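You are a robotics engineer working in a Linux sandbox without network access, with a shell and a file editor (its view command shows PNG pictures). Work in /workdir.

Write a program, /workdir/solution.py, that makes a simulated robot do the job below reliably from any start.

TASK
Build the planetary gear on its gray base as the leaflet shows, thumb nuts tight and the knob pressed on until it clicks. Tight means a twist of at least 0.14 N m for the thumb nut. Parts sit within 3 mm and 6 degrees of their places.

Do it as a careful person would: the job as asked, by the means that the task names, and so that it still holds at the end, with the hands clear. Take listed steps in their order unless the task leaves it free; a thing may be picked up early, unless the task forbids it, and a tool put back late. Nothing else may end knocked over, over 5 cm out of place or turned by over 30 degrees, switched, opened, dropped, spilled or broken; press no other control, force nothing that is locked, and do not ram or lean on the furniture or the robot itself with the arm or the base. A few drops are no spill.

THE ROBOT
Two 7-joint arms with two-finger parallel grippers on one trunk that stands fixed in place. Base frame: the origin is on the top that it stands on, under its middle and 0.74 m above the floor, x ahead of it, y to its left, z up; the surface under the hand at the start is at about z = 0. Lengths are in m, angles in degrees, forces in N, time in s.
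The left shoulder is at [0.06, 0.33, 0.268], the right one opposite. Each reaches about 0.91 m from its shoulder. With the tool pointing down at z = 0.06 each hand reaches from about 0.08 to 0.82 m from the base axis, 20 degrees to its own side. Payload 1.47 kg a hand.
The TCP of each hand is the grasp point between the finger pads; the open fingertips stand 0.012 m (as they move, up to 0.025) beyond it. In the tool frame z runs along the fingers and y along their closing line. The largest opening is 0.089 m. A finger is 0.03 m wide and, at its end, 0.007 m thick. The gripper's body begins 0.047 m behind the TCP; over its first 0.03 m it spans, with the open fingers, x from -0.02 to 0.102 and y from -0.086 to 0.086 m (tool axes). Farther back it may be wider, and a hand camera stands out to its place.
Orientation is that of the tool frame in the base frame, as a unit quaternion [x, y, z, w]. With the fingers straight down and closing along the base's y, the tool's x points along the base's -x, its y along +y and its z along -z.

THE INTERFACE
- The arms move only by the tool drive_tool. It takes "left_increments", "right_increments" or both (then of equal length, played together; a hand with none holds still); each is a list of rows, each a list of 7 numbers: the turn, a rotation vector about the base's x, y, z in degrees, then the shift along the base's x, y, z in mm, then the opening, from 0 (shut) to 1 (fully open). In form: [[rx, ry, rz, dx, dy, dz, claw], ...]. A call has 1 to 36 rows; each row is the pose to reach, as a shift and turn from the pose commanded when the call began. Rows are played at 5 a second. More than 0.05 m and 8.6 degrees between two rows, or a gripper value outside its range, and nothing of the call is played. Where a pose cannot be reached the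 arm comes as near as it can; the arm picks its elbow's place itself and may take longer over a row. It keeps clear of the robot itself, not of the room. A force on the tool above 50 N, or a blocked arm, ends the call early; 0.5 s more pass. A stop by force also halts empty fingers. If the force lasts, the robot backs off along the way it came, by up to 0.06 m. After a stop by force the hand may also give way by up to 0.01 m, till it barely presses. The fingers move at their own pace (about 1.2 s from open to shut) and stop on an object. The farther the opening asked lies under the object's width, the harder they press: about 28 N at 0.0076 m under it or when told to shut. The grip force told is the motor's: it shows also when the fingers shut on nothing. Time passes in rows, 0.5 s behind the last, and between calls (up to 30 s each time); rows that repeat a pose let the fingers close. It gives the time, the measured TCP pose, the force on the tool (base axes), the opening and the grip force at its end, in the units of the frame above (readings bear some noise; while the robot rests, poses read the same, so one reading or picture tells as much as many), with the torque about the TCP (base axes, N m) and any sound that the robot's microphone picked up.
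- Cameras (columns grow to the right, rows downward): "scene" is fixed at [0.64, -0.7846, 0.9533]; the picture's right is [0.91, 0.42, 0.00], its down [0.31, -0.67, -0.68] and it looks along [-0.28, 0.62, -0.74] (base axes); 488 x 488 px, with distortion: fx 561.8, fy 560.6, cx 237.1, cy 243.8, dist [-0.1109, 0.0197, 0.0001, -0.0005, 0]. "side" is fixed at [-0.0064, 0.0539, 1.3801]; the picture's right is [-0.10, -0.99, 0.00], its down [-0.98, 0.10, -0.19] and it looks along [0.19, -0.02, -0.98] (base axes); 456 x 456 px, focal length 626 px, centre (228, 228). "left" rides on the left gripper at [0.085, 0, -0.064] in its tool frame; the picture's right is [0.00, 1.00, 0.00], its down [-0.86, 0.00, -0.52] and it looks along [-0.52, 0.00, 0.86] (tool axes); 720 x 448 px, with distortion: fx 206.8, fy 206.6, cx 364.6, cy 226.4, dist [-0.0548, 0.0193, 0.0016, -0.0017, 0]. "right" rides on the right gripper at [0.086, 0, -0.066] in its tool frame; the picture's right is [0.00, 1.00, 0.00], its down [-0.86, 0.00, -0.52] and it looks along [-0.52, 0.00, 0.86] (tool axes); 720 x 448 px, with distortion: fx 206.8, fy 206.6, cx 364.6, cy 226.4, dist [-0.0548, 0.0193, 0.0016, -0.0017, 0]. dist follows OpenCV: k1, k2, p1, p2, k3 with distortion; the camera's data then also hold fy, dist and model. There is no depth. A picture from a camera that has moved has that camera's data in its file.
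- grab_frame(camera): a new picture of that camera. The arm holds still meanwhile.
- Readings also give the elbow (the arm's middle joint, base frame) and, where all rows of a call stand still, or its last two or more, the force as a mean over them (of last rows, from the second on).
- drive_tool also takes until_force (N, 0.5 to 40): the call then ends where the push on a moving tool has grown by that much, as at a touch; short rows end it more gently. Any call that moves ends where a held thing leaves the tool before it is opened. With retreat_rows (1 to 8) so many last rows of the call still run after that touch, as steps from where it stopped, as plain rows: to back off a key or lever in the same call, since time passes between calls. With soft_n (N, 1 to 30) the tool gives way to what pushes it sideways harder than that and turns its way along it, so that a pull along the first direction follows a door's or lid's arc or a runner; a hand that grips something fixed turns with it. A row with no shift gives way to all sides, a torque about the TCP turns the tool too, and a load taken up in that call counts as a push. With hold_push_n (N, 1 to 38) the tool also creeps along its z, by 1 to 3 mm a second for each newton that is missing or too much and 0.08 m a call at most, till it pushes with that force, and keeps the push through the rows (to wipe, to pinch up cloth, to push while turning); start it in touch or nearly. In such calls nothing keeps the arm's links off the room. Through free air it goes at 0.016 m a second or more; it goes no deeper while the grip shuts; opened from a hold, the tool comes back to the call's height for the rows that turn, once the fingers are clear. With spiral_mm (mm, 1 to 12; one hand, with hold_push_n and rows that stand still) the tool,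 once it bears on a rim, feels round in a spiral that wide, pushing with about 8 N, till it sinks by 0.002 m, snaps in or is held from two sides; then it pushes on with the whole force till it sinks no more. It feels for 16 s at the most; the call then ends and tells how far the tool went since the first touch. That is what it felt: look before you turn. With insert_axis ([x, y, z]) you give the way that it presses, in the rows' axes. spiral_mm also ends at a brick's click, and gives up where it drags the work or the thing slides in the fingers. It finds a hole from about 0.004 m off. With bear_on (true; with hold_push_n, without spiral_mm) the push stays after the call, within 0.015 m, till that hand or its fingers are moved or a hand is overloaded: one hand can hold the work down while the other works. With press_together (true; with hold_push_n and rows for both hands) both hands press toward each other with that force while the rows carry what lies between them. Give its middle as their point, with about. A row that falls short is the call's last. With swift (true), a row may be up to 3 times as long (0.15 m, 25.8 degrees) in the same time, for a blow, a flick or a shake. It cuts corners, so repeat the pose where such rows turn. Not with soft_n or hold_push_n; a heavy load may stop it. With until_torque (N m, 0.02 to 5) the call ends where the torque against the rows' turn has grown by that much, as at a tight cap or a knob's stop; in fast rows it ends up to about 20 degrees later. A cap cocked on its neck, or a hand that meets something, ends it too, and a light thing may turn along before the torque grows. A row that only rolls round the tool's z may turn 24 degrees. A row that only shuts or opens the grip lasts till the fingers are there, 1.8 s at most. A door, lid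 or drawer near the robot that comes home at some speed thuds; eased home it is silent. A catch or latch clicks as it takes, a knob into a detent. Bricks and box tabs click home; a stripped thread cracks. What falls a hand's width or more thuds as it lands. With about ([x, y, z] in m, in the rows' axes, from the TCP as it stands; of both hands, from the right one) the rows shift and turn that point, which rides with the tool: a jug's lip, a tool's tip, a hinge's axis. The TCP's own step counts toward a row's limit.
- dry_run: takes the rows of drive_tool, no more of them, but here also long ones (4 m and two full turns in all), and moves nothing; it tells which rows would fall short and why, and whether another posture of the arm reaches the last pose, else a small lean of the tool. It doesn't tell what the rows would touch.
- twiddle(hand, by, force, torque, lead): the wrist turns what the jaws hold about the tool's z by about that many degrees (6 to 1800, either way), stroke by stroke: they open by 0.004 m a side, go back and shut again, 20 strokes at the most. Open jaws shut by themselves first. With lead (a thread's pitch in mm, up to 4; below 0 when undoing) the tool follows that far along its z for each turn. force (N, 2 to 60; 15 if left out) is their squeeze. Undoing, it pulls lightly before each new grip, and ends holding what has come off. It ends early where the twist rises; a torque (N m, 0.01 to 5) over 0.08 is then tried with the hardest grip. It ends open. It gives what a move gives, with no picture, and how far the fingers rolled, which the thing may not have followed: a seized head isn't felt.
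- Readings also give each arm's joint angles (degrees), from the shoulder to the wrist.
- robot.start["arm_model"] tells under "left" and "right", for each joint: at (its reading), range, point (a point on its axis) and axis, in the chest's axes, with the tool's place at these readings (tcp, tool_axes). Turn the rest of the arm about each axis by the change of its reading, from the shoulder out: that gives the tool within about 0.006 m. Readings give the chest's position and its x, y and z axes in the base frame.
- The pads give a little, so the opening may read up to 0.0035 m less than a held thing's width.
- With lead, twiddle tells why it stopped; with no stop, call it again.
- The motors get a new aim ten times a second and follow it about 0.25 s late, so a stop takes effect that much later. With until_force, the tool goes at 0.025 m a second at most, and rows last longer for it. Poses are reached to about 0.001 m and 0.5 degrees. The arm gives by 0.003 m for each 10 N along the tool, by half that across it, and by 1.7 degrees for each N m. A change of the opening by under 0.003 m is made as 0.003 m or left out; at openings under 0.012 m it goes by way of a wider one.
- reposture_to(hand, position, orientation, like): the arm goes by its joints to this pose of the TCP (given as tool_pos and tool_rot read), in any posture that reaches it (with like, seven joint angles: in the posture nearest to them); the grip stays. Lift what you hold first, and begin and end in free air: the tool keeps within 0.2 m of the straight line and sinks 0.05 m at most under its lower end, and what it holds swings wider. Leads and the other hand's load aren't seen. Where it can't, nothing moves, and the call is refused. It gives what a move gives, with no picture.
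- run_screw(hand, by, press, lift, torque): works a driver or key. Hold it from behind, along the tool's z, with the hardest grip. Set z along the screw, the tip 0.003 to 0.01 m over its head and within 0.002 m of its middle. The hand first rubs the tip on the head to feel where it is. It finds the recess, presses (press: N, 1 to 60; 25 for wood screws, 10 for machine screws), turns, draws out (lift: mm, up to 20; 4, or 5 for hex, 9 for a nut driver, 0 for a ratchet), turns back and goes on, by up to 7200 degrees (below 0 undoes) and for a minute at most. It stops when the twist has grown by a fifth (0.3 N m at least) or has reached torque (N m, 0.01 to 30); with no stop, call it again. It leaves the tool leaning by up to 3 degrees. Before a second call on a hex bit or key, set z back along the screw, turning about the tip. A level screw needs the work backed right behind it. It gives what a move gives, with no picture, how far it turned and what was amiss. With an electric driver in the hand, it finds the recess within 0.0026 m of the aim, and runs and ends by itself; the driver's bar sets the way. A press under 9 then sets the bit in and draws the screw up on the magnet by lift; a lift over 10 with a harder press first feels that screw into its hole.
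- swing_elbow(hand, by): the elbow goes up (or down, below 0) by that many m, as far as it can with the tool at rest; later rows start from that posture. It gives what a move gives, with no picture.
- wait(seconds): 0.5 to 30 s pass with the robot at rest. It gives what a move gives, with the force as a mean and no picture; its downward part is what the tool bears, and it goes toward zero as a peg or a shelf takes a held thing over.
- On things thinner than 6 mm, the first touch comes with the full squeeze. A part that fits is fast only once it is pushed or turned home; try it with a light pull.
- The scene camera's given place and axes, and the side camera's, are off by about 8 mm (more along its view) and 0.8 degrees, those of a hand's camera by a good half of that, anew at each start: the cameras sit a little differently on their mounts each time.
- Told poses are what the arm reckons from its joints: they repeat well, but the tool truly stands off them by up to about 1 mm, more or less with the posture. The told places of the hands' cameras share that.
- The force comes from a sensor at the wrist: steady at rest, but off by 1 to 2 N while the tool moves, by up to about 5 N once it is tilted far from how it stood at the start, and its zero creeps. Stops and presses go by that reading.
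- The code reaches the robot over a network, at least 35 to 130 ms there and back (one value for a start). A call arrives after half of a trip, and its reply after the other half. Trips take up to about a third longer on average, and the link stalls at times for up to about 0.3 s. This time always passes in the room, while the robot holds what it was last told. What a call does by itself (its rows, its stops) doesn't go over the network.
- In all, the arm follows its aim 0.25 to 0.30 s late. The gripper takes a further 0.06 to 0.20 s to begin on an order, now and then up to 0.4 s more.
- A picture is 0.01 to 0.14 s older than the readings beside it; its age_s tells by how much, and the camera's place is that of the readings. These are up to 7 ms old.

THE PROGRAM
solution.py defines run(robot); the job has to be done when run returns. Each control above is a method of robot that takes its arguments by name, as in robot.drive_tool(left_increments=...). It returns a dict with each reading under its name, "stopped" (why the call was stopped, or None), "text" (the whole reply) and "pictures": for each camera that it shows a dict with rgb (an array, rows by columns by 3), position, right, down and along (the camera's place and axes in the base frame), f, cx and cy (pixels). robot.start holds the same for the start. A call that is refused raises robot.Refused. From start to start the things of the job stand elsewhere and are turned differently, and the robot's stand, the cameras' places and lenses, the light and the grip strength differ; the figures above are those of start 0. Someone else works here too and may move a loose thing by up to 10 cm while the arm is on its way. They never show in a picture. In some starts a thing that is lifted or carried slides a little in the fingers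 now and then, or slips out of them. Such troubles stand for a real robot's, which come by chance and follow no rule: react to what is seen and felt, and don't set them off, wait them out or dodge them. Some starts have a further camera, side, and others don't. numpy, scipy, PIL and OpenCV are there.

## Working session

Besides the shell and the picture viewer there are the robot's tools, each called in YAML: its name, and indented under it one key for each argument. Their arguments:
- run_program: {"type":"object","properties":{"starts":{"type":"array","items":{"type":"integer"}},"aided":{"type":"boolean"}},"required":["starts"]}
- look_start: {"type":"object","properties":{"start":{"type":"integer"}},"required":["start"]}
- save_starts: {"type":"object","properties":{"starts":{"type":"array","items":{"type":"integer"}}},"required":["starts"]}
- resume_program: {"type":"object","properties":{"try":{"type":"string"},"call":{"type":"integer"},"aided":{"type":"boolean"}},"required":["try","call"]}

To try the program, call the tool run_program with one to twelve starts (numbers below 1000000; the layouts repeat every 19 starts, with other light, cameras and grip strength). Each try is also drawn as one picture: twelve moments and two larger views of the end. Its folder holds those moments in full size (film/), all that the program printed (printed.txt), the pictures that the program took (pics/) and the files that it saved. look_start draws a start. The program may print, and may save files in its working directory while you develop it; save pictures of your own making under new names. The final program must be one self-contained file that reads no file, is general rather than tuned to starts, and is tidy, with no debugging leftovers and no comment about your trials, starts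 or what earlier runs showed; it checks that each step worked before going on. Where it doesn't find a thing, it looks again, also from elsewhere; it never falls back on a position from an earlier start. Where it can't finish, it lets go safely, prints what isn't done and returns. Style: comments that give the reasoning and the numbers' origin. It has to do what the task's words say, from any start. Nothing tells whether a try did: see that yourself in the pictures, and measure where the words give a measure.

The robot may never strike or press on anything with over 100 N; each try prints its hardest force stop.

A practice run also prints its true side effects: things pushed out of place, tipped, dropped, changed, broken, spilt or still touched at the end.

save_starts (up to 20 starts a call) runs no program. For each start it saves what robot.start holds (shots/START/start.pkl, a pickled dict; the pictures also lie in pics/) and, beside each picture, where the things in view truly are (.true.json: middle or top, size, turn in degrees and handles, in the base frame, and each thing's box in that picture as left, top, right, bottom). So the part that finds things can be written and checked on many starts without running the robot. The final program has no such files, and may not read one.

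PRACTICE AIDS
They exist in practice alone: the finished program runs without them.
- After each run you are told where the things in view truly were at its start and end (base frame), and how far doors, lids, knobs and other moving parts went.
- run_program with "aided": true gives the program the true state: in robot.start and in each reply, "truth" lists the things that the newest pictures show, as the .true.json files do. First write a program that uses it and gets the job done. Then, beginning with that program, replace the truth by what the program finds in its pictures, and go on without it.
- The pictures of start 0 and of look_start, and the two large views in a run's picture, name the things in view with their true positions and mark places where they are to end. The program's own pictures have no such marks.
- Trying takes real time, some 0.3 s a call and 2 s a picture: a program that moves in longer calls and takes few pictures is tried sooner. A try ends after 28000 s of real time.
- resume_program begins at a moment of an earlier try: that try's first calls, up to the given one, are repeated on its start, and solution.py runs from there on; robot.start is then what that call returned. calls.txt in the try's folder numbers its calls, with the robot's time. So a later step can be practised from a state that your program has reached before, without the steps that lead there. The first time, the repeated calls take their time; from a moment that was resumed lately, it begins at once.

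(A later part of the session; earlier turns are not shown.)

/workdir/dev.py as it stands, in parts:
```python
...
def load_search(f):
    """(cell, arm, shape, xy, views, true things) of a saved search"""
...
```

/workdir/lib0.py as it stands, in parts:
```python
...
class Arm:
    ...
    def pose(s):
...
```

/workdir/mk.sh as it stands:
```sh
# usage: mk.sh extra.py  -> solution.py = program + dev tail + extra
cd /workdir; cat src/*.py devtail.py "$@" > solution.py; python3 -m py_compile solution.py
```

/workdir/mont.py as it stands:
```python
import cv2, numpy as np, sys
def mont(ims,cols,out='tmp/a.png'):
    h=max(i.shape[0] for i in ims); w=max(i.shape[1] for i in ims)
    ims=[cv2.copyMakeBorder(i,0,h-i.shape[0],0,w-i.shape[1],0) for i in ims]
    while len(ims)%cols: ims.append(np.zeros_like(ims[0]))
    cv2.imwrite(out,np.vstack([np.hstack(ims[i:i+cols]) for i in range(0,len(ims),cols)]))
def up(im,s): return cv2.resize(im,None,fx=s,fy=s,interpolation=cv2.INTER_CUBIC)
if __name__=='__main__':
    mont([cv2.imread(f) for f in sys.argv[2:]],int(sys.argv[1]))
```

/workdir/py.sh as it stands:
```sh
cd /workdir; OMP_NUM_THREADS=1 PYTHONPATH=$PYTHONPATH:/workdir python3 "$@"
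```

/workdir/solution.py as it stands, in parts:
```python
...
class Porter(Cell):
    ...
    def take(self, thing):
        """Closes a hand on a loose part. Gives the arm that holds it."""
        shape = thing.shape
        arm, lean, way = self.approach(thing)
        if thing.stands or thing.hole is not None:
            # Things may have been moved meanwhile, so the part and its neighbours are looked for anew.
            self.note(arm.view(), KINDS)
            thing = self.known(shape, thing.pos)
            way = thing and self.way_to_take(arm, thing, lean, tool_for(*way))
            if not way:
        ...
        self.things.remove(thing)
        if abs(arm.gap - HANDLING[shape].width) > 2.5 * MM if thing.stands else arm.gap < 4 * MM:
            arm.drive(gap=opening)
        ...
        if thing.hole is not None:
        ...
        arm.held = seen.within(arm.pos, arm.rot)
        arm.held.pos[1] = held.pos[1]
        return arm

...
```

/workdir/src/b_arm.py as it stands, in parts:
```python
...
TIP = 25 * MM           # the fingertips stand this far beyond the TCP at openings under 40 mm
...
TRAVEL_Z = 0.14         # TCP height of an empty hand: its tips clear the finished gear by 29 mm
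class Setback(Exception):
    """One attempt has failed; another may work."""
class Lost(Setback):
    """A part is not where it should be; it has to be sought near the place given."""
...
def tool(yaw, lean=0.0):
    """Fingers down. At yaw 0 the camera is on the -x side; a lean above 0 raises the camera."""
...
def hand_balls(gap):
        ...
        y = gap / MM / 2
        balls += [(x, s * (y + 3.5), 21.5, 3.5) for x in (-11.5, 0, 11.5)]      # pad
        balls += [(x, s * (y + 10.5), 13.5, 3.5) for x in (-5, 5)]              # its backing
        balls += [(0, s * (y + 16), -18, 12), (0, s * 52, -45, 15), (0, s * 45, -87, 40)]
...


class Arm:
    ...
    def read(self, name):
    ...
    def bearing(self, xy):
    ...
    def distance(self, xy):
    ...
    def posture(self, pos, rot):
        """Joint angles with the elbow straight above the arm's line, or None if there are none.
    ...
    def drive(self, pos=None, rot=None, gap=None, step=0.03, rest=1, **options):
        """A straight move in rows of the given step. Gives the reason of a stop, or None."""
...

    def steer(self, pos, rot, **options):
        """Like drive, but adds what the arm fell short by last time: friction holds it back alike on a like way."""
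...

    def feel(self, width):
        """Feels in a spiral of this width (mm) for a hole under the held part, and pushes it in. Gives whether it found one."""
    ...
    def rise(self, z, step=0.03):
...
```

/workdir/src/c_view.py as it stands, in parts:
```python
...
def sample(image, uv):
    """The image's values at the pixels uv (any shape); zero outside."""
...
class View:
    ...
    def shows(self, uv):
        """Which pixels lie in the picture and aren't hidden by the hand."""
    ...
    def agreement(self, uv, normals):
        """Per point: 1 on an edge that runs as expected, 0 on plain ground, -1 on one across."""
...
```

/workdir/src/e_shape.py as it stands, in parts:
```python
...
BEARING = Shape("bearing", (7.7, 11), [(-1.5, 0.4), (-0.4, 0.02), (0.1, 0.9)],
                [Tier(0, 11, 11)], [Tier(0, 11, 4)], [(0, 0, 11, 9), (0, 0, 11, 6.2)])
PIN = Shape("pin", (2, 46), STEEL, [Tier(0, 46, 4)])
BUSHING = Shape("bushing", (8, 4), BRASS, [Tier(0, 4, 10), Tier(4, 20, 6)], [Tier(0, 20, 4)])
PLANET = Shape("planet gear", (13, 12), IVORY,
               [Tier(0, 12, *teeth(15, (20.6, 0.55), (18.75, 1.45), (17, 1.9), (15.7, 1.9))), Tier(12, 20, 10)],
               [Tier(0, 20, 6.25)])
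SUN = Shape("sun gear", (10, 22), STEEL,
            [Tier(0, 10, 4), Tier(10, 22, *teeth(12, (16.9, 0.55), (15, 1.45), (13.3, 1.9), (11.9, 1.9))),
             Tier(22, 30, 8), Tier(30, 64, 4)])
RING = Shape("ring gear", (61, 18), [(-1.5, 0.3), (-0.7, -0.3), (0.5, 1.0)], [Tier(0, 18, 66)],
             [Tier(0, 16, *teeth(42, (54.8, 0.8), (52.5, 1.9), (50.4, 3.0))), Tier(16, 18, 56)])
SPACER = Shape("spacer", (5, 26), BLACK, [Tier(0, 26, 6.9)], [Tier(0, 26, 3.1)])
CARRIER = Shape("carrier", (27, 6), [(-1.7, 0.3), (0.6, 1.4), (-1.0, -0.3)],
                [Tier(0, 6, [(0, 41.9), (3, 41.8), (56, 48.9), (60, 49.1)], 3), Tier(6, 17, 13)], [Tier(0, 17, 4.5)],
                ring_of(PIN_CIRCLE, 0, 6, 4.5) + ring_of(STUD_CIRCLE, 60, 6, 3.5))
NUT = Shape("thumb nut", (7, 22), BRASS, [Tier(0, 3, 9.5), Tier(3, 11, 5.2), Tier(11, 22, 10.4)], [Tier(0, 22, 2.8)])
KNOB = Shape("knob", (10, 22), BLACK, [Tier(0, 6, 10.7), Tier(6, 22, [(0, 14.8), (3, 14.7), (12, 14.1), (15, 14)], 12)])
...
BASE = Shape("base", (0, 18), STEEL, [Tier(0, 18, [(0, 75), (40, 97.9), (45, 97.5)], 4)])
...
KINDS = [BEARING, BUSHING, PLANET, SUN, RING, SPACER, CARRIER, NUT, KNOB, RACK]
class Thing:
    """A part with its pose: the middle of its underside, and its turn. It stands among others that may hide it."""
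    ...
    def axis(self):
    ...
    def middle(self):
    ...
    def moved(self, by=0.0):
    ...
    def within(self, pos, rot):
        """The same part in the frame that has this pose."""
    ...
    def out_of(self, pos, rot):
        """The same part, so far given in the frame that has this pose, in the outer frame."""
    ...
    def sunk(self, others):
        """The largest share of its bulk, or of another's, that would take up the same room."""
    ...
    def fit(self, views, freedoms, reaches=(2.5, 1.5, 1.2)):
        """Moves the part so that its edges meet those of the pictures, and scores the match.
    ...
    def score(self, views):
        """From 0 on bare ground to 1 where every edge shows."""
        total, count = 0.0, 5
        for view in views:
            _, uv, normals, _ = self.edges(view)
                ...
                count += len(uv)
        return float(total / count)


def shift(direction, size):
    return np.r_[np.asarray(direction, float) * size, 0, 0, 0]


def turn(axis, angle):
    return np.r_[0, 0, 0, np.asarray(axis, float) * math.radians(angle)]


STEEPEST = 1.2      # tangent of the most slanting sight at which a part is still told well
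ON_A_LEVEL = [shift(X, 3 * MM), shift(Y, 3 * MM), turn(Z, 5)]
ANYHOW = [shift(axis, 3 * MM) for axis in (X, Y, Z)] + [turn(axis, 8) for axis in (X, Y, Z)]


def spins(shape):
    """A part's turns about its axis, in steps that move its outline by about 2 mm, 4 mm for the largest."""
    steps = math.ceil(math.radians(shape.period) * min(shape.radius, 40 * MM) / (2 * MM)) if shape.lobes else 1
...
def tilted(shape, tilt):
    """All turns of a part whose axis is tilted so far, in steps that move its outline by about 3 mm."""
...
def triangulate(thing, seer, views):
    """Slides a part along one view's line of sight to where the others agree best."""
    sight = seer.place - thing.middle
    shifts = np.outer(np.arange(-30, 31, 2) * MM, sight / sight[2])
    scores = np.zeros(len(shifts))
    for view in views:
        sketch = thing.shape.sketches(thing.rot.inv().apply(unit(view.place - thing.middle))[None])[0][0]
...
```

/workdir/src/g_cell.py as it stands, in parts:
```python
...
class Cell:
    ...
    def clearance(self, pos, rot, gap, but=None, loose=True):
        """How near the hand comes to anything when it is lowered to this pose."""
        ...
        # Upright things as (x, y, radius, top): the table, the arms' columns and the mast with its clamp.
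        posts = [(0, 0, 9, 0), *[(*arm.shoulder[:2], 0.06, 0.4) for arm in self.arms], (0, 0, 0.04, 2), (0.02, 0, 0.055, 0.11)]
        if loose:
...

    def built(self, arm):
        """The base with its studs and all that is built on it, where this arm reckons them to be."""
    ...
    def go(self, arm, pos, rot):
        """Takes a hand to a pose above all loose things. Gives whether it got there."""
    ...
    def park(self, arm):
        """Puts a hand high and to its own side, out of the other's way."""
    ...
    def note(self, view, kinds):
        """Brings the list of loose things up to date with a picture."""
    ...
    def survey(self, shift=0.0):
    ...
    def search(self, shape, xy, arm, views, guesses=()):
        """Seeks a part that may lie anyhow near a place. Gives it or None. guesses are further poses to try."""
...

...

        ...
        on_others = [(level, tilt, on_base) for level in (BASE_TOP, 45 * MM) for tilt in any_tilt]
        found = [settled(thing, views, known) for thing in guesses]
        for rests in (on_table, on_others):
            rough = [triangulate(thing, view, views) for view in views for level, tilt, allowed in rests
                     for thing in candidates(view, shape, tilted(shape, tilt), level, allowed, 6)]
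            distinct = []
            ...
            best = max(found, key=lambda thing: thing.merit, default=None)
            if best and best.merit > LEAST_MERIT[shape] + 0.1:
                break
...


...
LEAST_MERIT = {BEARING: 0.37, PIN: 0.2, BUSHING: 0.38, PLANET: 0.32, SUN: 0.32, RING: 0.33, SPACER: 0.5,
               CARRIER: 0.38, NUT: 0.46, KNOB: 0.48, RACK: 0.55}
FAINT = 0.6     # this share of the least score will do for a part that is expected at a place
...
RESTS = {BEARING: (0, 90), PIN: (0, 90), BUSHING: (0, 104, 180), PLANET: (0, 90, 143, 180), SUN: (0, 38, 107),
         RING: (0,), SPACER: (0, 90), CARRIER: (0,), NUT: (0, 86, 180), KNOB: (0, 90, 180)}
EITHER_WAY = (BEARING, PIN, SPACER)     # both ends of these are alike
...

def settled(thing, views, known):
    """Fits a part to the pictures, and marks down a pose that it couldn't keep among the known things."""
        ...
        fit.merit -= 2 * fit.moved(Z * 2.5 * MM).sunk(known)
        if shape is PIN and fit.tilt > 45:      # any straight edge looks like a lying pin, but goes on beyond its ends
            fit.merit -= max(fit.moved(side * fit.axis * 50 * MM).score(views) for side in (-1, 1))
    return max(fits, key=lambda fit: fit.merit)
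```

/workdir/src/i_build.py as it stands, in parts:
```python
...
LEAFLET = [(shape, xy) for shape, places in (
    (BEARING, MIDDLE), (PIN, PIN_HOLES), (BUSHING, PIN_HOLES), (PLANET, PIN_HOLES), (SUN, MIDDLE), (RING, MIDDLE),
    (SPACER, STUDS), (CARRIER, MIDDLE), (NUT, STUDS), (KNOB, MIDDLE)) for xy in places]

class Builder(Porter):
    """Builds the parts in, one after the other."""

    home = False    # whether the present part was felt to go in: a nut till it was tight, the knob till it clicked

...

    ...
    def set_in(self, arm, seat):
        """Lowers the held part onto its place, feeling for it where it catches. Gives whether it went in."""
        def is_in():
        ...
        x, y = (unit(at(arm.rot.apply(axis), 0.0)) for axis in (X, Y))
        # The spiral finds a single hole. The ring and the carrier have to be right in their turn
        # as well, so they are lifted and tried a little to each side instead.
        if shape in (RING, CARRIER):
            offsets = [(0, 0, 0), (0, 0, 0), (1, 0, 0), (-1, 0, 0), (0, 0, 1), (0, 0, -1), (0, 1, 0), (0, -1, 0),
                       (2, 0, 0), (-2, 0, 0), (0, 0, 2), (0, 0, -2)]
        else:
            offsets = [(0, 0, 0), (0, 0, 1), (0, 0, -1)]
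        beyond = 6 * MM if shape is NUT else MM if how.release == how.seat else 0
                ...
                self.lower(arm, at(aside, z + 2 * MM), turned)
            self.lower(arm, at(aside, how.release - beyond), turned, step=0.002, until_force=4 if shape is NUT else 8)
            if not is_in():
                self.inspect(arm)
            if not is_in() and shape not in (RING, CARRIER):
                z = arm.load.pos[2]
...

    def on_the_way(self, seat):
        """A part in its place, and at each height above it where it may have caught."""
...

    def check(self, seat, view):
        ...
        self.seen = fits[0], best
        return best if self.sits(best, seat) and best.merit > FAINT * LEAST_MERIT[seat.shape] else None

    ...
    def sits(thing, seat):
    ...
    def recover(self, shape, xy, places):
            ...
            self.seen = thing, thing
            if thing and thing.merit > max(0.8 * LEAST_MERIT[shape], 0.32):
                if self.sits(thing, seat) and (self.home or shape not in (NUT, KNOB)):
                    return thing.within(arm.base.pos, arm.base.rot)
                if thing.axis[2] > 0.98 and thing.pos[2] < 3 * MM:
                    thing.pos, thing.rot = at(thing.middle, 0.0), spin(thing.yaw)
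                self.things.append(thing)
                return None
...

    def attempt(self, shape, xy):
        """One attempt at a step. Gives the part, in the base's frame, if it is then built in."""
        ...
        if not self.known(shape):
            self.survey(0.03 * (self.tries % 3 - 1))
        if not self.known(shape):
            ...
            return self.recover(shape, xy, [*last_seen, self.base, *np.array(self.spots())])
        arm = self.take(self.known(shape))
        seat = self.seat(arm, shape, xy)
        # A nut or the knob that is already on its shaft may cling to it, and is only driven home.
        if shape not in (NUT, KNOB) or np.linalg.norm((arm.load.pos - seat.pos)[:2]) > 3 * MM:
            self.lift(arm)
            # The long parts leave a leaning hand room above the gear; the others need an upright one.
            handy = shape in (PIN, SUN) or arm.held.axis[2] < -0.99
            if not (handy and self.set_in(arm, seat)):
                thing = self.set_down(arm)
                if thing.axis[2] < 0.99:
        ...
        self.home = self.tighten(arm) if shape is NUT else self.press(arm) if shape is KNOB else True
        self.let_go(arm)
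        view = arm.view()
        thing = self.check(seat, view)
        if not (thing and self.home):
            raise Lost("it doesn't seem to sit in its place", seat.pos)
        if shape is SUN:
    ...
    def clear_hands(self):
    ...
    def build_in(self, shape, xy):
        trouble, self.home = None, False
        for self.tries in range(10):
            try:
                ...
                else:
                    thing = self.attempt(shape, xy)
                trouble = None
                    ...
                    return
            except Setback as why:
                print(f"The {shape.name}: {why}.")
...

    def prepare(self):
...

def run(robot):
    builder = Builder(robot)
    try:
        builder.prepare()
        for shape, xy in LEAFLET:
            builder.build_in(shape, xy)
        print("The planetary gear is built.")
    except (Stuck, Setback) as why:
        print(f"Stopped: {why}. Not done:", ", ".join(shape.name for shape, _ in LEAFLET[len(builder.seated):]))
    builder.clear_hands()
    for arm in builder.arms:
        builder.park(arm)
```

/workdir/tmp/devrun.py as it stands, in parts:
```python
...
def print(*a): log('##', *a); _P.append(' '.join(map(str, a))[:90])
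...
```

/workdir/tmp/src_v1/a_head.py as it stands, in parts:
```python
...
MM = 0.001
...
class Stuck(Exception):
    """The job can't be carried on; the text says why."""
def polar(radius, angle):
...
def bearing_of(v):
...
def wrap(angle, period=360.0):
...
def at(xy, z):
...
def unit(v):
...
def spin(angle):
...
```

```bash
cd /workdir; cp -r src tmp/src_v2; cat > src/h_job.py <<'E'


# ---------------------------------------------------------------------------------------------
# Taking parts and setting them down
# ---------------------------------------------------------------------------------------------

Handling = namedtuple("Handling", "tip width entry release seat")
# In mm: how high the fingertips hold a part and how wide it is there; then the heights of its
# underside where it first meets the gear, where the fingers let go, and where it belongs.
# Parts are held as deep as the gear leaves room for, so that a slide doesn't lose them at once.
HANDLING = {shape: Handling(*np.array(sizes) * MM) for shape, sizes in {
    BEARING: (5.5, 22, 18, 13.3, 11.5), PIN: (17, 8, 18, 6, 6), BUSHING: (6, 12, 52, 18, 18),
    PLANET: (13.5, 20, 52, 22, 22), SUN: (32, 8, 24, 12, 12), RING: (7, 17, 34, 27.5, 18),
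    SPACER: (3, 14, 57, 35, 18), CARRIER: (8, 26, 76, 44, 44), NUT: (14, 21, 56.3, 56.3, 50),
    KNOB: (13, 29.3, 76, 66, 64)}.items()}
CARRY_Z = 0.16      # TCP height with a part: even the sun, slid to the fingertips, then clears the studs
PAD_ENDS = np.array([[-15 * MM, 0, TIP], [15 * MM, 0, TIP]])
AMPLE = 8 * MM      # more room than this for the hand is no better

# A hand at a part: the part, the tool's pose and opening, and its drawbacks, counted as room lost.
Way = namedtuple("Way", "part pos rot gap cost arm", defaults=[None])
DETOUR = 9 * MM     # the cost of a hold from which the part has to be set down and taken anew


def upright_holds(thing):
    """The ways to hold a part that stands, or is tipped by up to 40 degrees."""
    shape, how = thing.shape, HANDLING[thing.shape]
    if shape is RING:   # by its wall, at a gap: the inner pad then rests evenly on two teeth
        places = [(polar(57.5 * MM, a), a + quarter) for a in np.arange(42) * shape.period for quarter in (-90, 90)]
    else:   # the hand comes straight down, so the pads have to pass a tipped part on both sides
        up = thing.rot.inv().apply(Z)
        places = [((0, 0), bearing_of(up) + a) for a in range(0, 360, 15)
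                  if abs(np.hypot(*up[:2]) * math.sin(math.radians(a))) * (shape.height - how.tip) < 3 * MM]
    # In a tight spot it is held higher up, or near an end of the pads. Beside the arm's own column the
    # hand has to lean; it then holds 4 mm from the pads' lower corner, which keeps that off the table.
    holds = [(0, along, z) for along in (0, -10, 10) for z in {how.tip, max(how.tip, shape.height - 8 * MM)}]
    holds += [(lean, -11 * np.sign(lean), how.tip + 4 * MM * abs(math.sin(math.radians(lean))))
              for lean in (15, -15, 30, -30, 45, -40)]
    for lean, along, z in holds:
        cost = 0.0 if z == how.tip and not along else DETOUR + abs(lean) / 15 * MM
        for xy, yaw in places:
            rot = tool(yaw, lean)
            pos = at(xy, z) - rot.apply([along * MM, 0, TIP])
            yield Way(thing, thing.pos + thing.rot.apply(pos), thing.rot * rot, how.width, cost)


def fallen_holds(thing):
    """The ways to hold a part that lies on its side or its head.

    The hand can lean from -40 to 55 degrees over the table, so one grip can turn a part by a
    quarter. It is held at 4/5 of its length, which keeps the pads off the table when it is stood up.
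    """
    shape, heading, across = thing.shape, bearing_of(thing.axis), 2 * thing.shape.radius
    # Each as: the hand's yaw and lean, the place along the pads (mm) and along the part, width, cost.
    if thing.axis[2] < -0.75:
        holds = [(yaw, lean, 0, 0.8, across, cost) for yaw in range(0, 360, 15) for lean, cost in ((-30, 0), (0, DETOUR))]
    else:
        holds = [(heading, 55, -15, 0.8, across, 0), (heading, 45, -15, 0.8, across, MM)]
        # Where there's no room for that, it is fetched out as it lies: by its sides, or end to end.
        holds += [(heading + half, lean, along, share, across, DETOUR + (abs(along) / 10 + abs(share - 0.5)) * MM)
                  for half in (0, 180) for lean, along in ((0, 0), (0, -10), (0, 10), (25, -11), (-25, 11))
                  for share in (0.2, 0.5, 0.8)]
        if abs(thing.axis[2]) < 0.35:
            length = shape.height + across * abs(thing.axis[2])
            holds += [(heading + quarter, 0, along, 0.5, length, DETOUR + 2 * MM) for quarter in (-90, 90) for along in (0, -10, 10)]
    for yaw, lean, along, share, width, cost in holds:
        point, rot = thing.pos + thing.axis * share * shape.height, tool(yaw, lean)
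        for deep, risk in ((12 * MM, 0), (4 * MM, 2 * MM)):     # how far the pads reach below its axis
            z = max(thing.bottom + 1.2 * MM, point[2] - deep, 1.2 * MM) - rot.apply(PAD_ENDS)[:, 2].min()
            yield Way(thing, at(point - rot.apply([along * MM, 0, TIP]), z), rot, width, cost + risk)


def tool_for(held, pos, rot):
    """The pose of the tool that puts a held part at this pose."""
    turned = rot * held.rot.inv()
    return pos - turned.apply(held.pos), turned


def akin(one, other):
    return (one.arm is other.arm and np.linalg.norm((one.pos - other.pos)[:2]) < 25 * MM
            and (one.rot * other.rot.inv()).magnitude() < math.radians(17))


class Porter(Cell):
    """Takes loose parts, carries them and sets them down."""

    def __init__(self, robot):
        super().__init__(robot)
        self.tried = []     # the ways used in the present step; after a setback others are favoured

    def best(self, ways, but=None):
        """The way that leaves the hand most room for its cost, or None. Among equals the wrist stays mid-range."""
        def cost(way):
            off = wrap(bearing_of(way.rot.apply(Y)) - 90 - way.arm.bearing(way.pos) - 180)
            return way.cost + abs(off) * 0.015 * MM

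        chosen, most = None, -math.inf
        for price, way in sorted(((cost(way), way) for way in ways), key=lambda entry: entry[0]):
            if AMPLE - price <= most:
                break
            # An overlap counts fourfold, but isn't ruled out: the hand goes down by feel.
            room = self.clearance(way.pos, way.rot, way.gap, but)
            merit = min(AMPLE, room, 4 * room) - price - 5 * MM * sum(akin(way, other) for other in self.tried)
            if merit > most and room > -4 * MM and all(way.arm.posture(at(way.pos, z), spin(a) * way.rot) is not None
                                                       for z, a in ((way.pos[2], -5), (CARRY_Z, 5))):
                chosen, most = way, merit
        return chosen

    def ways_to_take(self, thing):
        """The left hand is preferred, as the base is on its side, and so is an opening with 7 mm to spare on each side."""
        ends = [thing]
        if thing.shape in EITHER_WAY and thing.axis[2] < 0.3:
            ends.append(Thing(thing.shape, thing.pos + thing.axis * thing.shape.height, thing.rot * tool(0), thing.among))
        return [way._replace(arm=arm, gap=way.gap + 2 * spare * MM, cost=way.cost + (7 - spare + 4 * (arm is self.right)) * MM)
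                for end in ends for way in (upright_holds if end.axis[2] > 0.75 else fallen_holds)(end)
                for arm in self.arms for spare in (7, 3)]

    def approach(self, thing):
        """Brings a hand over a loose part. Gives the way to take it."""
        ways = self.ways_to_take(thing)
        for _ in range(12):
            way = self.best(ways, thing)
            if way is None:
                break
            if self.go(way.arm, at(way.pos, TRAVEL_Z), way.rot) and way.arm.reaches(way.pos):
                return way
            ways = [other for other in ways if not (akin(other, way) and (other.rot * way.rot.inv()).magnitude() < 0.1)]
            self.tried.append(way)
        self.things.remove(thing)
        self.missed.append(thing)
        raise Setback("no hand can get at it")

    def known(self, shape, near=None):
        """The loose part of a kind that is surest, or the one at a place."""
        things = [thing for thing in self.things if thing.shape is shape]
        if near is not None:
            things = [thing for thing in things if np.linalg.norm((thing.pos - near)[:2]) < 12 * MM]
        return max(things, key=lambda thing: thing.rank, default=None)

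    def look_closely(self, way):
        """Lowers the fingertips to 15 mm above a part and looks at it. Gives it, or None if it isn't there."""
        arm, part = way.arm, way.part
        above = part.posts()[:, 3].max() + 15 * MM - (way.pos + way.rot.apply(PAD_ENDS))[:, 2].min()
        if arm.drive(way.pos + Z * above, way.rot, way.gap, step=0.005, rest=2, until_force=5):
            raise Setback("the hand met something on its way down")
        sign = part if part.hole is None else part.among[0]     # a pin shows faintly, its rack plainly
        seen = sign.moved().fit([arm.view()], ON_A_LEVEL)
        if seen.merit < FAINT * LEAST_MERIT[sign.shape] or np.linalg.norm(seen.middle - sign.middle) > 4 * MM:
            return None
        return part.within(sign.pos, sign.rot).out_of(seen.pos, seen.rot)

    def take(self, thing):
        """Closes a hand on a loose part. Gives the way in which it is held."""
        shape, way = thing.shape, self.approach(thing)
        arm = way.arm
        if thing.stands or thing.hole is not None:
            # Things may have been moved meanwhile, so the part and its neighbours are looked for anew.
            self.note(arm.view(), KINDS)
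            thing = self.known(shape, thing.pos)
            way = thing and self.best([other for other in self.ways_to_take(thing) if akin(other, way)], thing)
            if not way:
                raise Setback("things no longer stand where they were seen")
        self.tried.append(way)
        held, seen = way.part.within(way.pos, way.rot), self.look_closely(way)
        if seen is None and thing.hole is not None:
            raise Setback("the rack is no longer where it was seen")
        self.things.remove(thing)
        if seen is None:
            raise Lost("it is no longer where it was seen", thing.middle)
        pos, rot = tool_for(held, seen.pos, seen.rot)
        arm.steer(pos, rot, step=0.005 if thing.stands else 0.002, until_force=4)
        if np.linalg.norm(arm.pos - pos) > 3.5 * MM:
            raise Lost("the fingers didn't get down beside it", thing.middle)
        arm.drive(gap=0.0)
        if thing.hole is not None:
            self.racked.remove(thing.hole)
        if abs(arm.gap - HANDLING[shape].width) > 2.5 * MM if thing.stands else arm.gap < 4 * MM:
            raise Lost("the fingers didn't close on it", thing.middle)
        # The pads have centred it between them; along them it is where it stood.
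        arm.held = seen.within(arm.pos, arm.rot)
        arm.held.pos[1] = held.pos[1]
        return way

    def lift(self, arm):
        """By feel at first, as the part may stand in a hole or between others. None weighs over 2 N."""
        if arm.drive(at(arm.aim, min(arm.aim[2] + 20 * MM, CARRY_Z)), step=0.003, rest=0, until_force=9):
            self.let_go(arm)
            self.base_in_doubt = True
            raise Lost("it is held fast", arm.pos)
        arm.rise(CARRY_Z, step=0.02)

    def inspect(self, arm):
        """Looks whether the held part has slid up or down in the fingers, and where it now is. Gives the picture."""
        view, thing = arm.view(), arm.load
        thing.among = self.built(arm)[1:]
        x, y, z = arm.rot.as_matrix().T
        if thing.shape is RING:     # held at its rim, it also turns in the fingers
            freedoms = [shift(x, 2 * MM), shift(y, 0.5 * MM), shift(Z, 2 * MM), turn(Z, 3), turn(x, 1), turn(y, 3)]
        else:
            freedoms = [shift(x, 0.2 * MM), shift(y, 0.2 * MM), shift(Z, 2 * MM), turn(Z, 0.5)]
        depth = thing.shape.height - HANDLING[thing.shape].tip
        same = thing.moved().fit([view], freedoms, (4, 3, 2, 1.5, 1.2) if thing.shape is RING else (2, 1.5, 1.2))
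        slid = max((thing.moved(-Z * s).fit([view], freedoms) for s in np.arange(-8 * MM, depth, 3 * MM)),
                   key=lambda other: other.merit)
        self.seen = same, slid
        # Little of a part shows between the black pads, so a slide is believed only where it is plain.
        if slid.merit > max(same.merit + 0.15, 0.33) and abs(slid.pos[2] - thing.pos[2]) > 3 * MM:
            arm.held = slid.within(arm.pos, arm.rot)
        elif thing.shape is RING:
            arm.held = same.within(arm.pos, arm.rot)
        return view

    def bring(self, arm, pos, rots):
        """Carries the held part to above a place, in the turn that leaves the hand most room. Gives that turn, or None."""
        way = self.best([Way(Thing(arm.held.shape, pos, rot), *tool_for(arm.held, pos, rot), arm.gap + 7 * MM, 0.0, arm)
                         for rot in rots])
        if way is None or not self.go(arm, at(way.pos, CARRY_Z), way.rot):
            return None
        self.tried.append(way)
        return way.part.rot

    def lower(self, arm, pos, rot, **options):
        """Steers the held part to a pose. Gives the reason of a stop, or None."""
        return arm.steer(*tool_for(arm.held, pos, rot), **options)

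    def let_go(self, arm):
        """Opens the fingers a little and draws them up, clear of the part."""
        arm.held = None
        arm.drive(gap=max(arm.gap + 7 * MM, arm.aim_gap))
        arm.rise(arm.aim[2] + 45 * MM, step=0.01)

    def is_handy(self, thing):
        """Whether the left hand could take a part at no cost."""
        return self.best([way for way in self.ways_to_take(thing) if way.cost == 0]) is not None

    def set_down(self, arm):
        """Puts the held part on free table where the left hand can take it well: upright, else on its side. Gives it."""
        held, shape = arm.held, arm.held.shape
        lean = math.degrees(math.atan2(held.axis[0], -held.axis[2]))
        # A squat part that is let go at up to 25 degrees comes to stand by itself.
        upright = -65 < lean < 80
        lean = float(np.clip(lean if upright else lean - math.copysign(90, lean), -40, 55))
        if abs(held.axis[1]) > 0.5:     # held end to end, it can't be stood up
            upright, lean = False, 0.0
        rots = [tool(yaw, lean) * held.rot for yaw in range(0, 360, 30)]
        z = max(shape.depth(rots[0]), MM - tool(0, lean).apply(PAD_ENDS - held.pos)[:, 2].min())
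        posts = np.concatenate([thing.posts() for thing in self.things + self.built(arm)])
        # The other kit begins 0.45 m to the right of the base.
        places = [np.array([x, y]) for x in np.arange(0.2, 0.5, 0.02)
                  for y in np.arange(max(-0.14, self.base[1] - 0.34), self.base[1] + 0.3, 0.02)]
        room = [(np.linalg.norm(posts[:, :2] - xy, axis=1) - posts[:, 2]).min() for xy in places]
        for k in np.argsort(room)[::-1]:
            pos = at(places[k], z)
            if room[k] < shape.radius + 10 * MM:
                break
            if not 0.3 < self.left.distance(pos) < 0.58:
                continue
            if upright:
                handy = rots if self.is_handy(Thing(shape, at(pos, 0.0), spin(0))) else []
            else:
                handy = [rot for rot in rots if self.is_handy(Thing(shape, pos, rot))]
            rot = self.bring(arm, pos, handy)
            if rot is not None:
                self.lower(arm, pos + Z * 30 * MM, rot, step=0.02)
                self.lower(arm, pos - Z * 12 * MM, rot, step=0.002, until_force=2)
                thing = arm.load
                self.let_go(arm)
                return thing
        raise Stuck("there is no free place to set a part down")
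E
python3 - <<'E'
def sub(f,a,b,cnt=1):
    s=open(f).read(); assert a in s,(f,a); open(f,'w').write(s.replace(a,b,cnt))
e='/workdir/src/e_shape.py'; g='/workdir/src/g_cell.py'; b='/workdir/src/b_arm.py'; i='/workdir/src/i_build.py'
sub(b,'''        balls += [(x, s * (y + 3.5), 21.5, 3.5) for x in (-11.5, 0, 11.5)]      # pad
''','''        balls += [(x, s * (y + 3.5), 21.5, 3.5) for x in (-12, -6, 0, 6, 12)]   # the pad's end
        balls += [(x, s * (y + 3.5), z, 3.5) for x in (-12, 12) for z in (14, 6, -2, -10)]      # its sides
''')
sub(b,'''    def steer(self''','''    def reaches(self, pos):
        """Whether the hand could go straight to a place; the arm may be in its own way."""
        reply = self.robot.dry_run(**{f"{self.side}_increments": [[0, 0, 0, *map(float, (pos - self.aim) / MM), 0.5]]})
        return f"{self.side} hand would fall short" not in reply

    def steer(self''')
sub(g,"*[(*arm.shoulder[:2], 0.06, 0.4) for arm in self.arms]","*[(*arm.shoulder[:2], 0.07, 0.4) for arm in self.arms]")
sub(e,'''        total, count = 0.0, 5
''','''        if self.shape is PIN and self.tilt > 45:
            return self.streak(views)
        total, count = 0.0, 5
''')
sub(e,'''        return float(total / count)
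''','''        return float(total / count)

    def streak(self, views):
        """The score of a lying pin, which shows less by its outline than by the gleam along it.

        Unlike the edge of some larger thing, that ends with the pin, and the ground is the same on both sides.
        """
        along = np.r_[np.linspace(2, 44, 12), np.linspace(50, 66, 5), np.linspace(-20, -4, 5)] * MM
        scores = []
        for view in views:
            uv, normals = view.normals(self.pos + along[:, None] * self.axis, self.axis)
            across = normals * view.focal[0] * MM / np.linalg.norm(self.middle - view.place)
            lines = np.max([view.agreement(uv + k * across, normals) for k in np.linspace(-3.5, 3.5, 7)], 0)
            step = np.abs(sample(view.tone, uv + 7 * across) - sample(view.tone, uv - 7 * across)).sum(1)
            if view.shows(uv[:12]).mean() > 0.7:
                scores.append(lines[:12].mean() - max(lines[12:17].mean(), lines[17:].mean()) - 0.8 * np.median(step[:12]))
        return float(sum(scores) / max(len(scores), len(views) / 2))
''')
sub(e,'''    """Slides a part along one view's line of sight to where the others agree best."""
''','''    """Slides a part along one view's line of sight to where the others agree best."""
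    if thing.shape is PIN and thing.tilt > 45:      # its outline is too faint for that
        thing.merit = thing.streak(views)
        return thing
''')
sub(g,'''        if shape is PIN and fit.tilt > 45:      # any straight edge looks like a lying pin, but goes on beyond its ends
            fit.merit -= max(fit.moved(side * fit.axis * 50 * MM).score(views) for side in (-1, 1))
''','')
sub(g,"        found = [settled(thing, views, known) for thing in guesses]\n","        found = [Thing(shape, thing.pos, thing.rot, known).fit(views, ANYHOW, (4, 3, 2, 1.5, 1.2)) for thing in guesses]\n")
sub(g,"tilted(shape, tilt), level, allowed, 6)]","tilted(shape, tilt), level, allowed, 200 if shape is PIN else 6)]")
sub(g,"if best and best.merit > LEAST_MERIT[shape] + 0.1:","if best and best.merit > max(LEAST_MERIT[shape] + 0.1, 0.4):")

sub(i,'''        # The spiral finds a single hole. The ring and the carrier have to be right in their turn
        # as well, so they are lifted and tried a little to each side instead.
        if shape in (RING, CARRIER):
            offsets = [(0, 0, 0), (0, 0, 0), (1, 0, 0), (-1, 0, 0), (0, 0, 1), (0, 0, -1), (0, 1, 0), (0, -1, 0),
                       (2, 0, 0), (-2, 0, 0), (0, 0, 2), (0, 0, -2)]
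        else:
''','''        # The spiral finds a single hole. The ring and the carrier have to be right in their turn as well,
        # and the flat bearing tips in the fingers from about 7 N on. These are lifted and tried a little aside.
        push = dict(step=0.002, until_force=4 if shape is NUT else 8)
        if shape in (RING, CARRIER):
            offsets = [(0, 0, 0), (0, 0, 0), (1, 0, 0), (-1, 0, 0), (0, 0, 1), (0, 0, -1), (0, 1, 0), (0, -1, 0),
                       (2, 0, 0), (-2, 0, 0), (0, 0, 2), (0, 0, -2)]
        elif shape is BEARING:
            push = dict(step=0.0005, until_force=2)
            offsets = [(*polar(math.sqrt(k) * 0.5, k * 137.5), 0) for k in range(20)]    # evenly spread, as in a sunflower
        else:
''')
sub(i,"turned, step=0.002, until_force=4 if shape is NUT else 8)","turned, **push)")
sub(i,"            if not is_in() and shape not in (RING, CARRIER):","            if not is_in() and shape not in (RING, CARRIER, BEARING):")
sub(i,'''    def on_the_way(self''','''    def tamp(self, arm, seat):
        """Presses on the bearing with the shut fingers, as a picture hardly shows if it lies askew. Gives whether it is down."""
        down = seat.pos + Z * (seat.shape.height + TIP)
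        arm.drive(down + Z * 12 * MM, gap=0.0, step=0.005, until_force=4)
        arm.steer(down - Z * 2 * MM, arm.aim_rot, step=0.001, until_force=6)
        if arm.pos[2] > down[2] + 1.5 * MM:
            arm.feel(2)
            self.base_in_doubt = True
        is_down = arm.pos[2] < down[2] + 1.5 * MM
        self.let_go(arm)
        return is_down

    def on_the_way(self''')
sub(i,"best.merit > FAINT * LEAST_MERIT[seat.shape] else None","best.merit > min(FAINT * LEAST_MERIT[seat.shape], 0.2) else None")
sub(i,'''            if thing and thing.merit > max(0.8 * LEAST_MERIT[shape], 0.32):
                if self.sits(thing, seat) and (self.home or shape not in (NUT, KNOB)):
                    return thing.within(arm.base.pos, arm.base.rot)
                if thing.axis[2] > 0.98 and thing.pos[2] < 3 * MM:
                    thing.pos, thing.rot = at(thing.middle, 0.0), spin(thing.yaw)
''','''            # It takes more to believe that it is elsewhere after it was felt to go in.
            if thing and thing.merit > max(0.75 * LEAST_MERIT[shape], 0.3) + 0.08 * self.home:
                if shape is BEARING and np.linalg.norm(thing.middle - seat.middle) < 6 * MM:
                    if self.go(arm, at(seat.pos, TRAVEL_Z), arm.aim_rot) and self.tamp(arm, seat):
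                        return seat.within(arm.base.pos, arm.base.rot)
                elif self.sits(thing, seat) and (self.home or shape not in (NUT, KNOB)):
                    return thing.within(arm.base.pos, arm.base.rot)
''')
sub(i,"            self.survey(0.03 * (self.tries % 3 - 1))","            self.survey(0.03 * (tries % 3 - 1))")
sub(i,"    def attempt(self, shape, xy):","    def attempt(self, shape, xy, tries):")
sub(i,"self.attempt(shape, xy)","self.attempt(shape, xy, tries)")
sub(i,"        trouble, self.home = None, False\n        for self.tries in range(10):","        trouble, self.home, self.tried = None, False, []\n        for tries in range(12):")
sub(i,'''        arm = self.take(self.known(shape))
        seat = self.seat(arm, shape, xy)
''','''        arm = self.take(self.known(shape))
        seat = self.seat(arm, shape, xy)
''')
sub(i,'''            # The long parts leave a leaning hand room above the gear; the others need an upright one.
            handy = shape in (PIN, SUN) or arm.held.axis[2] < -0.99
            if not (handy and self.set_in(arm, seat)):
''','''            if not (is_fit_to_set_in(arm.held) and self.set_in(arm, seat)):
''')
sub(i,'''

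class Builder(Porter):''','''

def is_fit_to_set_in(held):
    """The long parts leave a leaning hand room above the gear; the others have to be held just as planned."""
    if held.shape in (PIN, SUN):
        return held.axis[2] < -0.5
    planned = np.array([0, 0, TIP + HANDLING[held.shape].tip])
    return held.axis[2] < -0.99 and (np.abs(held.pos - planned)[::2] < 4 * MM).all()


class Builder(Porter):''')
sub(i,'''        self.let_go(arm)
        view = arm.view()
''','''        self.let_go(arm)
        if shape is BEARING:
            self.home = self.tamp(arm, seat)
        view = arm.view()
''')
h='/workdir/src/h_job.py'
sub(h,'Gives the way in which it is held."""','Gives the arm that holds it."""')
sub(h,"        arm.held.pos[1] = held.pos[1]\n        return way","        arm.held.pos[1] = held.pos[1]\n        return arm")
sub(i,"            except Setback as why:","            except (Setback, self.robot.Refused) as why:")
s=open(i).read(); a=s.index('def run(robot)')
s=s[:a]+'''def run(robot):
    builder = Builder(robot)
    try:
        builder.prepare()
        for shape, xy in LEAFLET:
            builder.build_in(shape, xy)
        print("The planetary gear is built.")
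    except (Stuck, Setback, robot.Refused) as why:
        print(f"Stopped: {why}. Not done:", ", ".join(shape.name for shape, _ in LEAFLET[len(builder.seated):]))
    try:
        builder.clear_hands()
        for arm in builder.arms:
            builder.park(arm)
    except (Stuck, Setback, robot.Refused) as why:
        print(f"The hands could not be parked: {why}.")
'''
open(i,'w').write(s)
E
sh mk.sh tmp/devrun.py; time sh py.sh tmp/t23.py '03(351|458|352_.*(067|154))' ; sh py.sh tmp/t11.py
```

```text
_start2 9s  bear:46 bush:72,50,43 plan:59,60,45 sun :45 ring:55 spac:78,65,54 carr:70 thum:67,59,59 knob:61 rack:72 pin:0,0,0
_start4 9s  bear:80 bush:67,55,48 plan:62,54,42 sun :49 ring:61 spac:77,66,61 carr:60 thum:66,66,59 knob:61 rack:62 pin:0,0,0
_start6 8s  bear:72 bush:78,66,73 plan:59,58,56 sun :62 ring:66 spac:66,73,71 carr:66 thum:71,64,65 knob:70 rack:69 pin:0,0,0
_start9 9s  bear:53 bush:81,56,50 plan:58,58,53 sun :45 ring:58 spac:78,67,65 carr:62 thum:64,67,71 knob:69 rack:76 pin:0,0,0
start20 9s  bear:75 bush:74,73,54 plan:63,61,49 sun :57 ring:58 spac:78,66,61 carr:67 thum:65,58,62 knob:78 rack:76 pin:0,0,0
start22 10s  bear:58 bush:67,53,54 plan:58,53,45 sun :54 ring:46 spac:79,58,61 carr:59 thum:70,69,65 knob:74 rack:77 pin:0,0,0
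start24 9s  bear:76 bush:79,65,55 plan:60,53,53 sun :34 ring:49 spac:80,65,69 carr:59 thum:70,64,68 knob:63,50 rack:85 pin:0,0,0
start25 10s  bear:66 bush:79,68,72 plan:64,58,55 sun :60 ring:59 spac:85,70,77 carr:70 thum:69,61,66 knob:74 rack:73 pin:0,0,0
start26 9s  bear:55 bush:56,53,58 plan:57,50,53 sun :53 ring:61 spac:79,72,78 carr:64 thum:70,66,56 knob:73 rack:77 pin:0,0,0
start27 8s  bear:81 bush:73,72,53 plan:62,64,42 sun :50 ring:61 spac:78,65,73 carr:63 thum:70,68,57 knob:69 rack:78 pin:0,0,0
start30 10s  bear:46 bush:66,48,43 plan:52,53,51 sun :46 ring:57 spac:75,61,55 carr:63 thum:70,64,62 knob:65 rack:76 pin:0,0,0
start37 9s  bear:57 bush:67,68,55 plan:55,55,41 sun :51 ring:60 spac:78,73,66 carr:59 thum:69,69,65 knob:72 rack:82 pin:0,0,0
real	0m0.500s
user	0m0.321s
sys	0m0.103s
```

```bash
cd /workdir; cat > tmp/t26.py <<'E'
from dev import *
def desc(c,w):
    if w is None: return 'None'
    z=w.rot.apply(Z); x=w.rot.apply(X); yaw=bearing_of(w.rot.apply(Y))-90
    lean=math.degrees(math.asin(x[2]))
    return '%s yaw %.0f(rel %.0f) lean %.0f gap %.0f cost %.1f room %.1f z %.0f'%(w.arm.side[0],wrap(yaw),wrap(yaw-w.arm.bearing(w.pos)),lean,w.gap*1e3,w.cost*1e3,1e3*c.clearance(w.pos,w.rot,w.gap,T),w.pos[2]*1e3)
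for f in ('033_start47/search062','033_start51/search042','033_start51/search063','033_start53/search060','033_start52/search120','033_start52/search159','033_start52/search164'):
    c,arm,sh,xy,V,Tr=load_search('/workdir/runs/%s.pkl'%f); c.left.wall=c.base[1]+0.49
    c.things=[t for t in c.things if t.tilt<45]
    T=c.search(sh,xy,arm,V); c.things.append(T); t0=time.time(); w=c.best(c.ways_to_take(T),T)
    print(f[-17:],sh.name,'m%.2f'%T.merit,T.middle.round(3),'%.0f'%T.tilt,desc(c,w),'%.1fs'%(time.time()-t0))
c.base=np.array([0.315,0.28]); c.left.wall=0.77; c.seated=[]
for a in c.arms: a.base=Thing(BASE,(0.315,0.28,0),spin(0))
for sh,xy in ((PLANET,(0.131,0.262)),(PLANET,(0.179,0.376)),(PLANET,(0.147,0.22)),(PLANET,(0.137,0.191)),(RING,(0.196,0.426)),(BUSHING,(0.14,0.182)),(SPACER,(0.13,0.27)),(NUT,(0.13,0.40)),(PLANET,(0.5,0)),(PLANET,(0.099,0.027)),(PLANET,(0.515,-0.3))):
    T=Thing(sh,(*xy,0),spin(0)); c.things=[T]; t0=time.time(); w=c.best(c.ways_to_take(T),T); print(sh.name,xy,desc(c,w),'%.1fs'%(time.time()-t0))
E
sh py.sh tmp/t26.py;  sh py.sh tmp/t23.py '033_start51|034_start58|start52/search154'
```

```text
start47/search062 bushing m0.35 [0.296 0.39  0.026] 105 l yaw -103(rel -119) lean -0 gap 34 cost 11.3 room 4.8 z 49 0.1s
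start51/search042 pin m0.22 [0.357 0.008 0.004] 90 l yaw 91(rel 137) lean -0 gap 60 cost 11.0 room 4.3 z 26 0.2s
start51/search063 pin m0.31 [0.329 0.016 0.004] 90 l yaw 113(rel 162) lean -0 gap 22 cost 10.0 room 8.1 z 26 0.0s
start53/search060 bushing m0.38 [0.313 0.068 0.008] 104 l yaw 65(rel 109) lean -0 gap 39 cost 11.0 room 0.8 z 26 0.2s
start52/search120 spacer m0.43 [0.337 0.215 0.065] 19 l yaw -149(rel -127) lean -18 gap 28 cost 0.0 room 10.9 z 79 0.0s
start52/search159 thumb nut m0.64 [0.46  0.248 0.011] 180 l yaw 120(rel 133) lean -30 gap 35 cost 0.0 room 8.3 z 30 0.0s
start52/search164 thumb nut m0.40 [ 0.189 -0.142  0.01 ] 86 l yaw -179(rel -102) lean 55 gap 35 cost 0.0 room 17.3 z 28 0.0s
planet gear (0.131, 0.262) l yaw 135(rel 179) lean -30 gap 34 cost 11.0 room 8.7 z 43 0.0s
planet gear (0.179, 0.376) l yaw -165(rel 174) lean -30 gap 34 cost 11.0 room 35.2 z 43 0.0s
planet gear (0.147, 0.22) l yaw 135(rel -173) lean -30 gap 34 cost 11.0 room 47.6 z 43 0.1s
planet gear (0.137, 0.191) r yaw -105(rel 173) lean -0 gap 34 cost 4.0 room 21.7 z 38 0.0s
ring gear (0.196, 0.426) l yaw -73(rel -103) lean -0 gap 31 cost 0.0 room 43.5 z 32 0.1s
bushing (0.14, 0.182) r yaw -105(rel 174) lean -0 gap 26 cost 4.0 room 29.3 z 31 0.0s
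spacer (0.13, 0.27) l yaw 135(rel 176) lean -40 gap 28 cost 11.7 room 3.7 z 32 0.2s
thumb nut (0.13, 0.4) l yaw -135(rel 180) lean -30 gap 35 cost 11.0 room 9.8 z 43 0.0s
planet gear (0.5, 0) l yaw 150(rel -173) lean -0 gap 34 cost 0.0 room 8.7 z 38 0.0s
planet gear (0.099, 0.027) l yaw -165(rel -83) lean -30 gap 34 cost 11.0 room 8.3 z 43 0.1s
planet gear (0.515, -0.3) r yaw -120(rel -124) lean -0 gap 34 cost 4.0 room 6.1 z 38 0.0s
03351 042 pin  30s m0.22 z4 t90 e31 |z4 t90               03351 063 pin  36s m0.31 z4 t90 e3 |z4 t90
03351 069 pin   6s m0.64 z4 t90 e2 |z4 t90                03351 085 pin  33s m0.20 z43 t1 e219 |
03351 101 pin  33s m0.20 z39 t3 e153 |                    03351 117 pin  33s m0.19 z41 t3 e193 |
03352 154 thum  9s m0.21 z45 t113 e-1 |                   03458 055 pin   9s m0.33 z41 t2 e12 |z29 t0
03458 060 pin   5s m0.34 z42 t3 e13 |z29 t0               03458 071 pin   8s m0.35 z40 t1 e11 |z29 t0
03458 091 pin   8s m0.30 z41 t3 e13 |z29 t0               03458 171 spac 15s m0.46 z33 t1 e2 |z31 t0
```

```bash
cd /workdir; python3 - <<'E'
def sub(f,a,b,cnt=1):
    s=open(f).read(); assert a in s,(f,a); open(f,'w').write(s.replace(a,b,cnt))
g='/workdir/src/g_cell.py'
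s=open(g).read(); a=s.index('def settled(')
s=s[:a]+'''def settled(rough, views, known):
    """Fits a part to the pictures, and marks down a pose that it couldn't keep among the known things."""
    shape, rough.among, reaches = rough.shape, known, (4, 3, 2, 1.5, 1.2)
    fits = [rough.moved().fit(views, ANYHOW, reaches)]
    fits[0].merit -= 0.04 if fits[0].moved(-Z * 5 * MM).sunk(known) > 0 else 0.25     # it has to rest on something
    rest = min(RESTS[shape], key=lambda tilt: abs(tilt - rough.tilt))
    if abs(rest - rough.tilt) < 20 and rough.bottom < 10 * MM:
        tip = Rotation.from_rotvec(unit(np.cross(Z, rough.axis)) * (rest - rough.tilt), degrees=True)
        lying = Thing(shape, rough.pos, tip * rough.rot, known)
        lying.pos += rough.middle - lying.middle
        lying.pos[2] -= lying.bottom
        fits.append(lying.fit(views, ON_A_LEVEL + [turn(lying.axis, 5)] * (0 < rest < 180), reaches))
    for fit in fits:    # a fit is good to some 2.5 mm in height
        fit.merit -= 2 * fit.moved(Z * 2.5 * MM).sunk(known)
    return max(fits, key=lambda fit: fit.merit)
'''
open(g,'w').write(s)
E
sh mk.sh tmp/devrun.py; sh py.sh tmp/t23.py '033_start51/search0[46]|start52/search(03|09|15|16)|53/search06|034_start(54|55|61)'
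```

```text
03351 042 pin  30s m0.24 z4 t90 e31 |z4 t90               03351 063 pin  35s m0.30 z4 t90 e3 |z4 t90
03351 069 pin   6s m0.67 z4 t90 e2 |z4 t90                03352 034 bear  2s m0.67 z6 t0 e2 |z6 t0
03352 092 plan 24s m0.47 z10 t0 e1 |z10 t0                03352 154 thum  9s m0.21 z45 t113 e-1 |
03352 159 thum  4s m0.64 z11 t180 e-1 |                   03352 164 thum  3s m0.43 z10 t88 e-1 |
03353 060 bush 10s m0.39 z8 t103 e3 |z8 t104              03454 035 bear  2s m0.67 z6 t0 e2 |z6 t0
03455 064 bush  5s m0.61 z10 t0 e2 |z10 t0                03461 065 bush  2s m0.52 z10 t0 e2 |z10 t0
03461 079 plan 14s m0.55 z10 t0 e2 |z10 t0                
```

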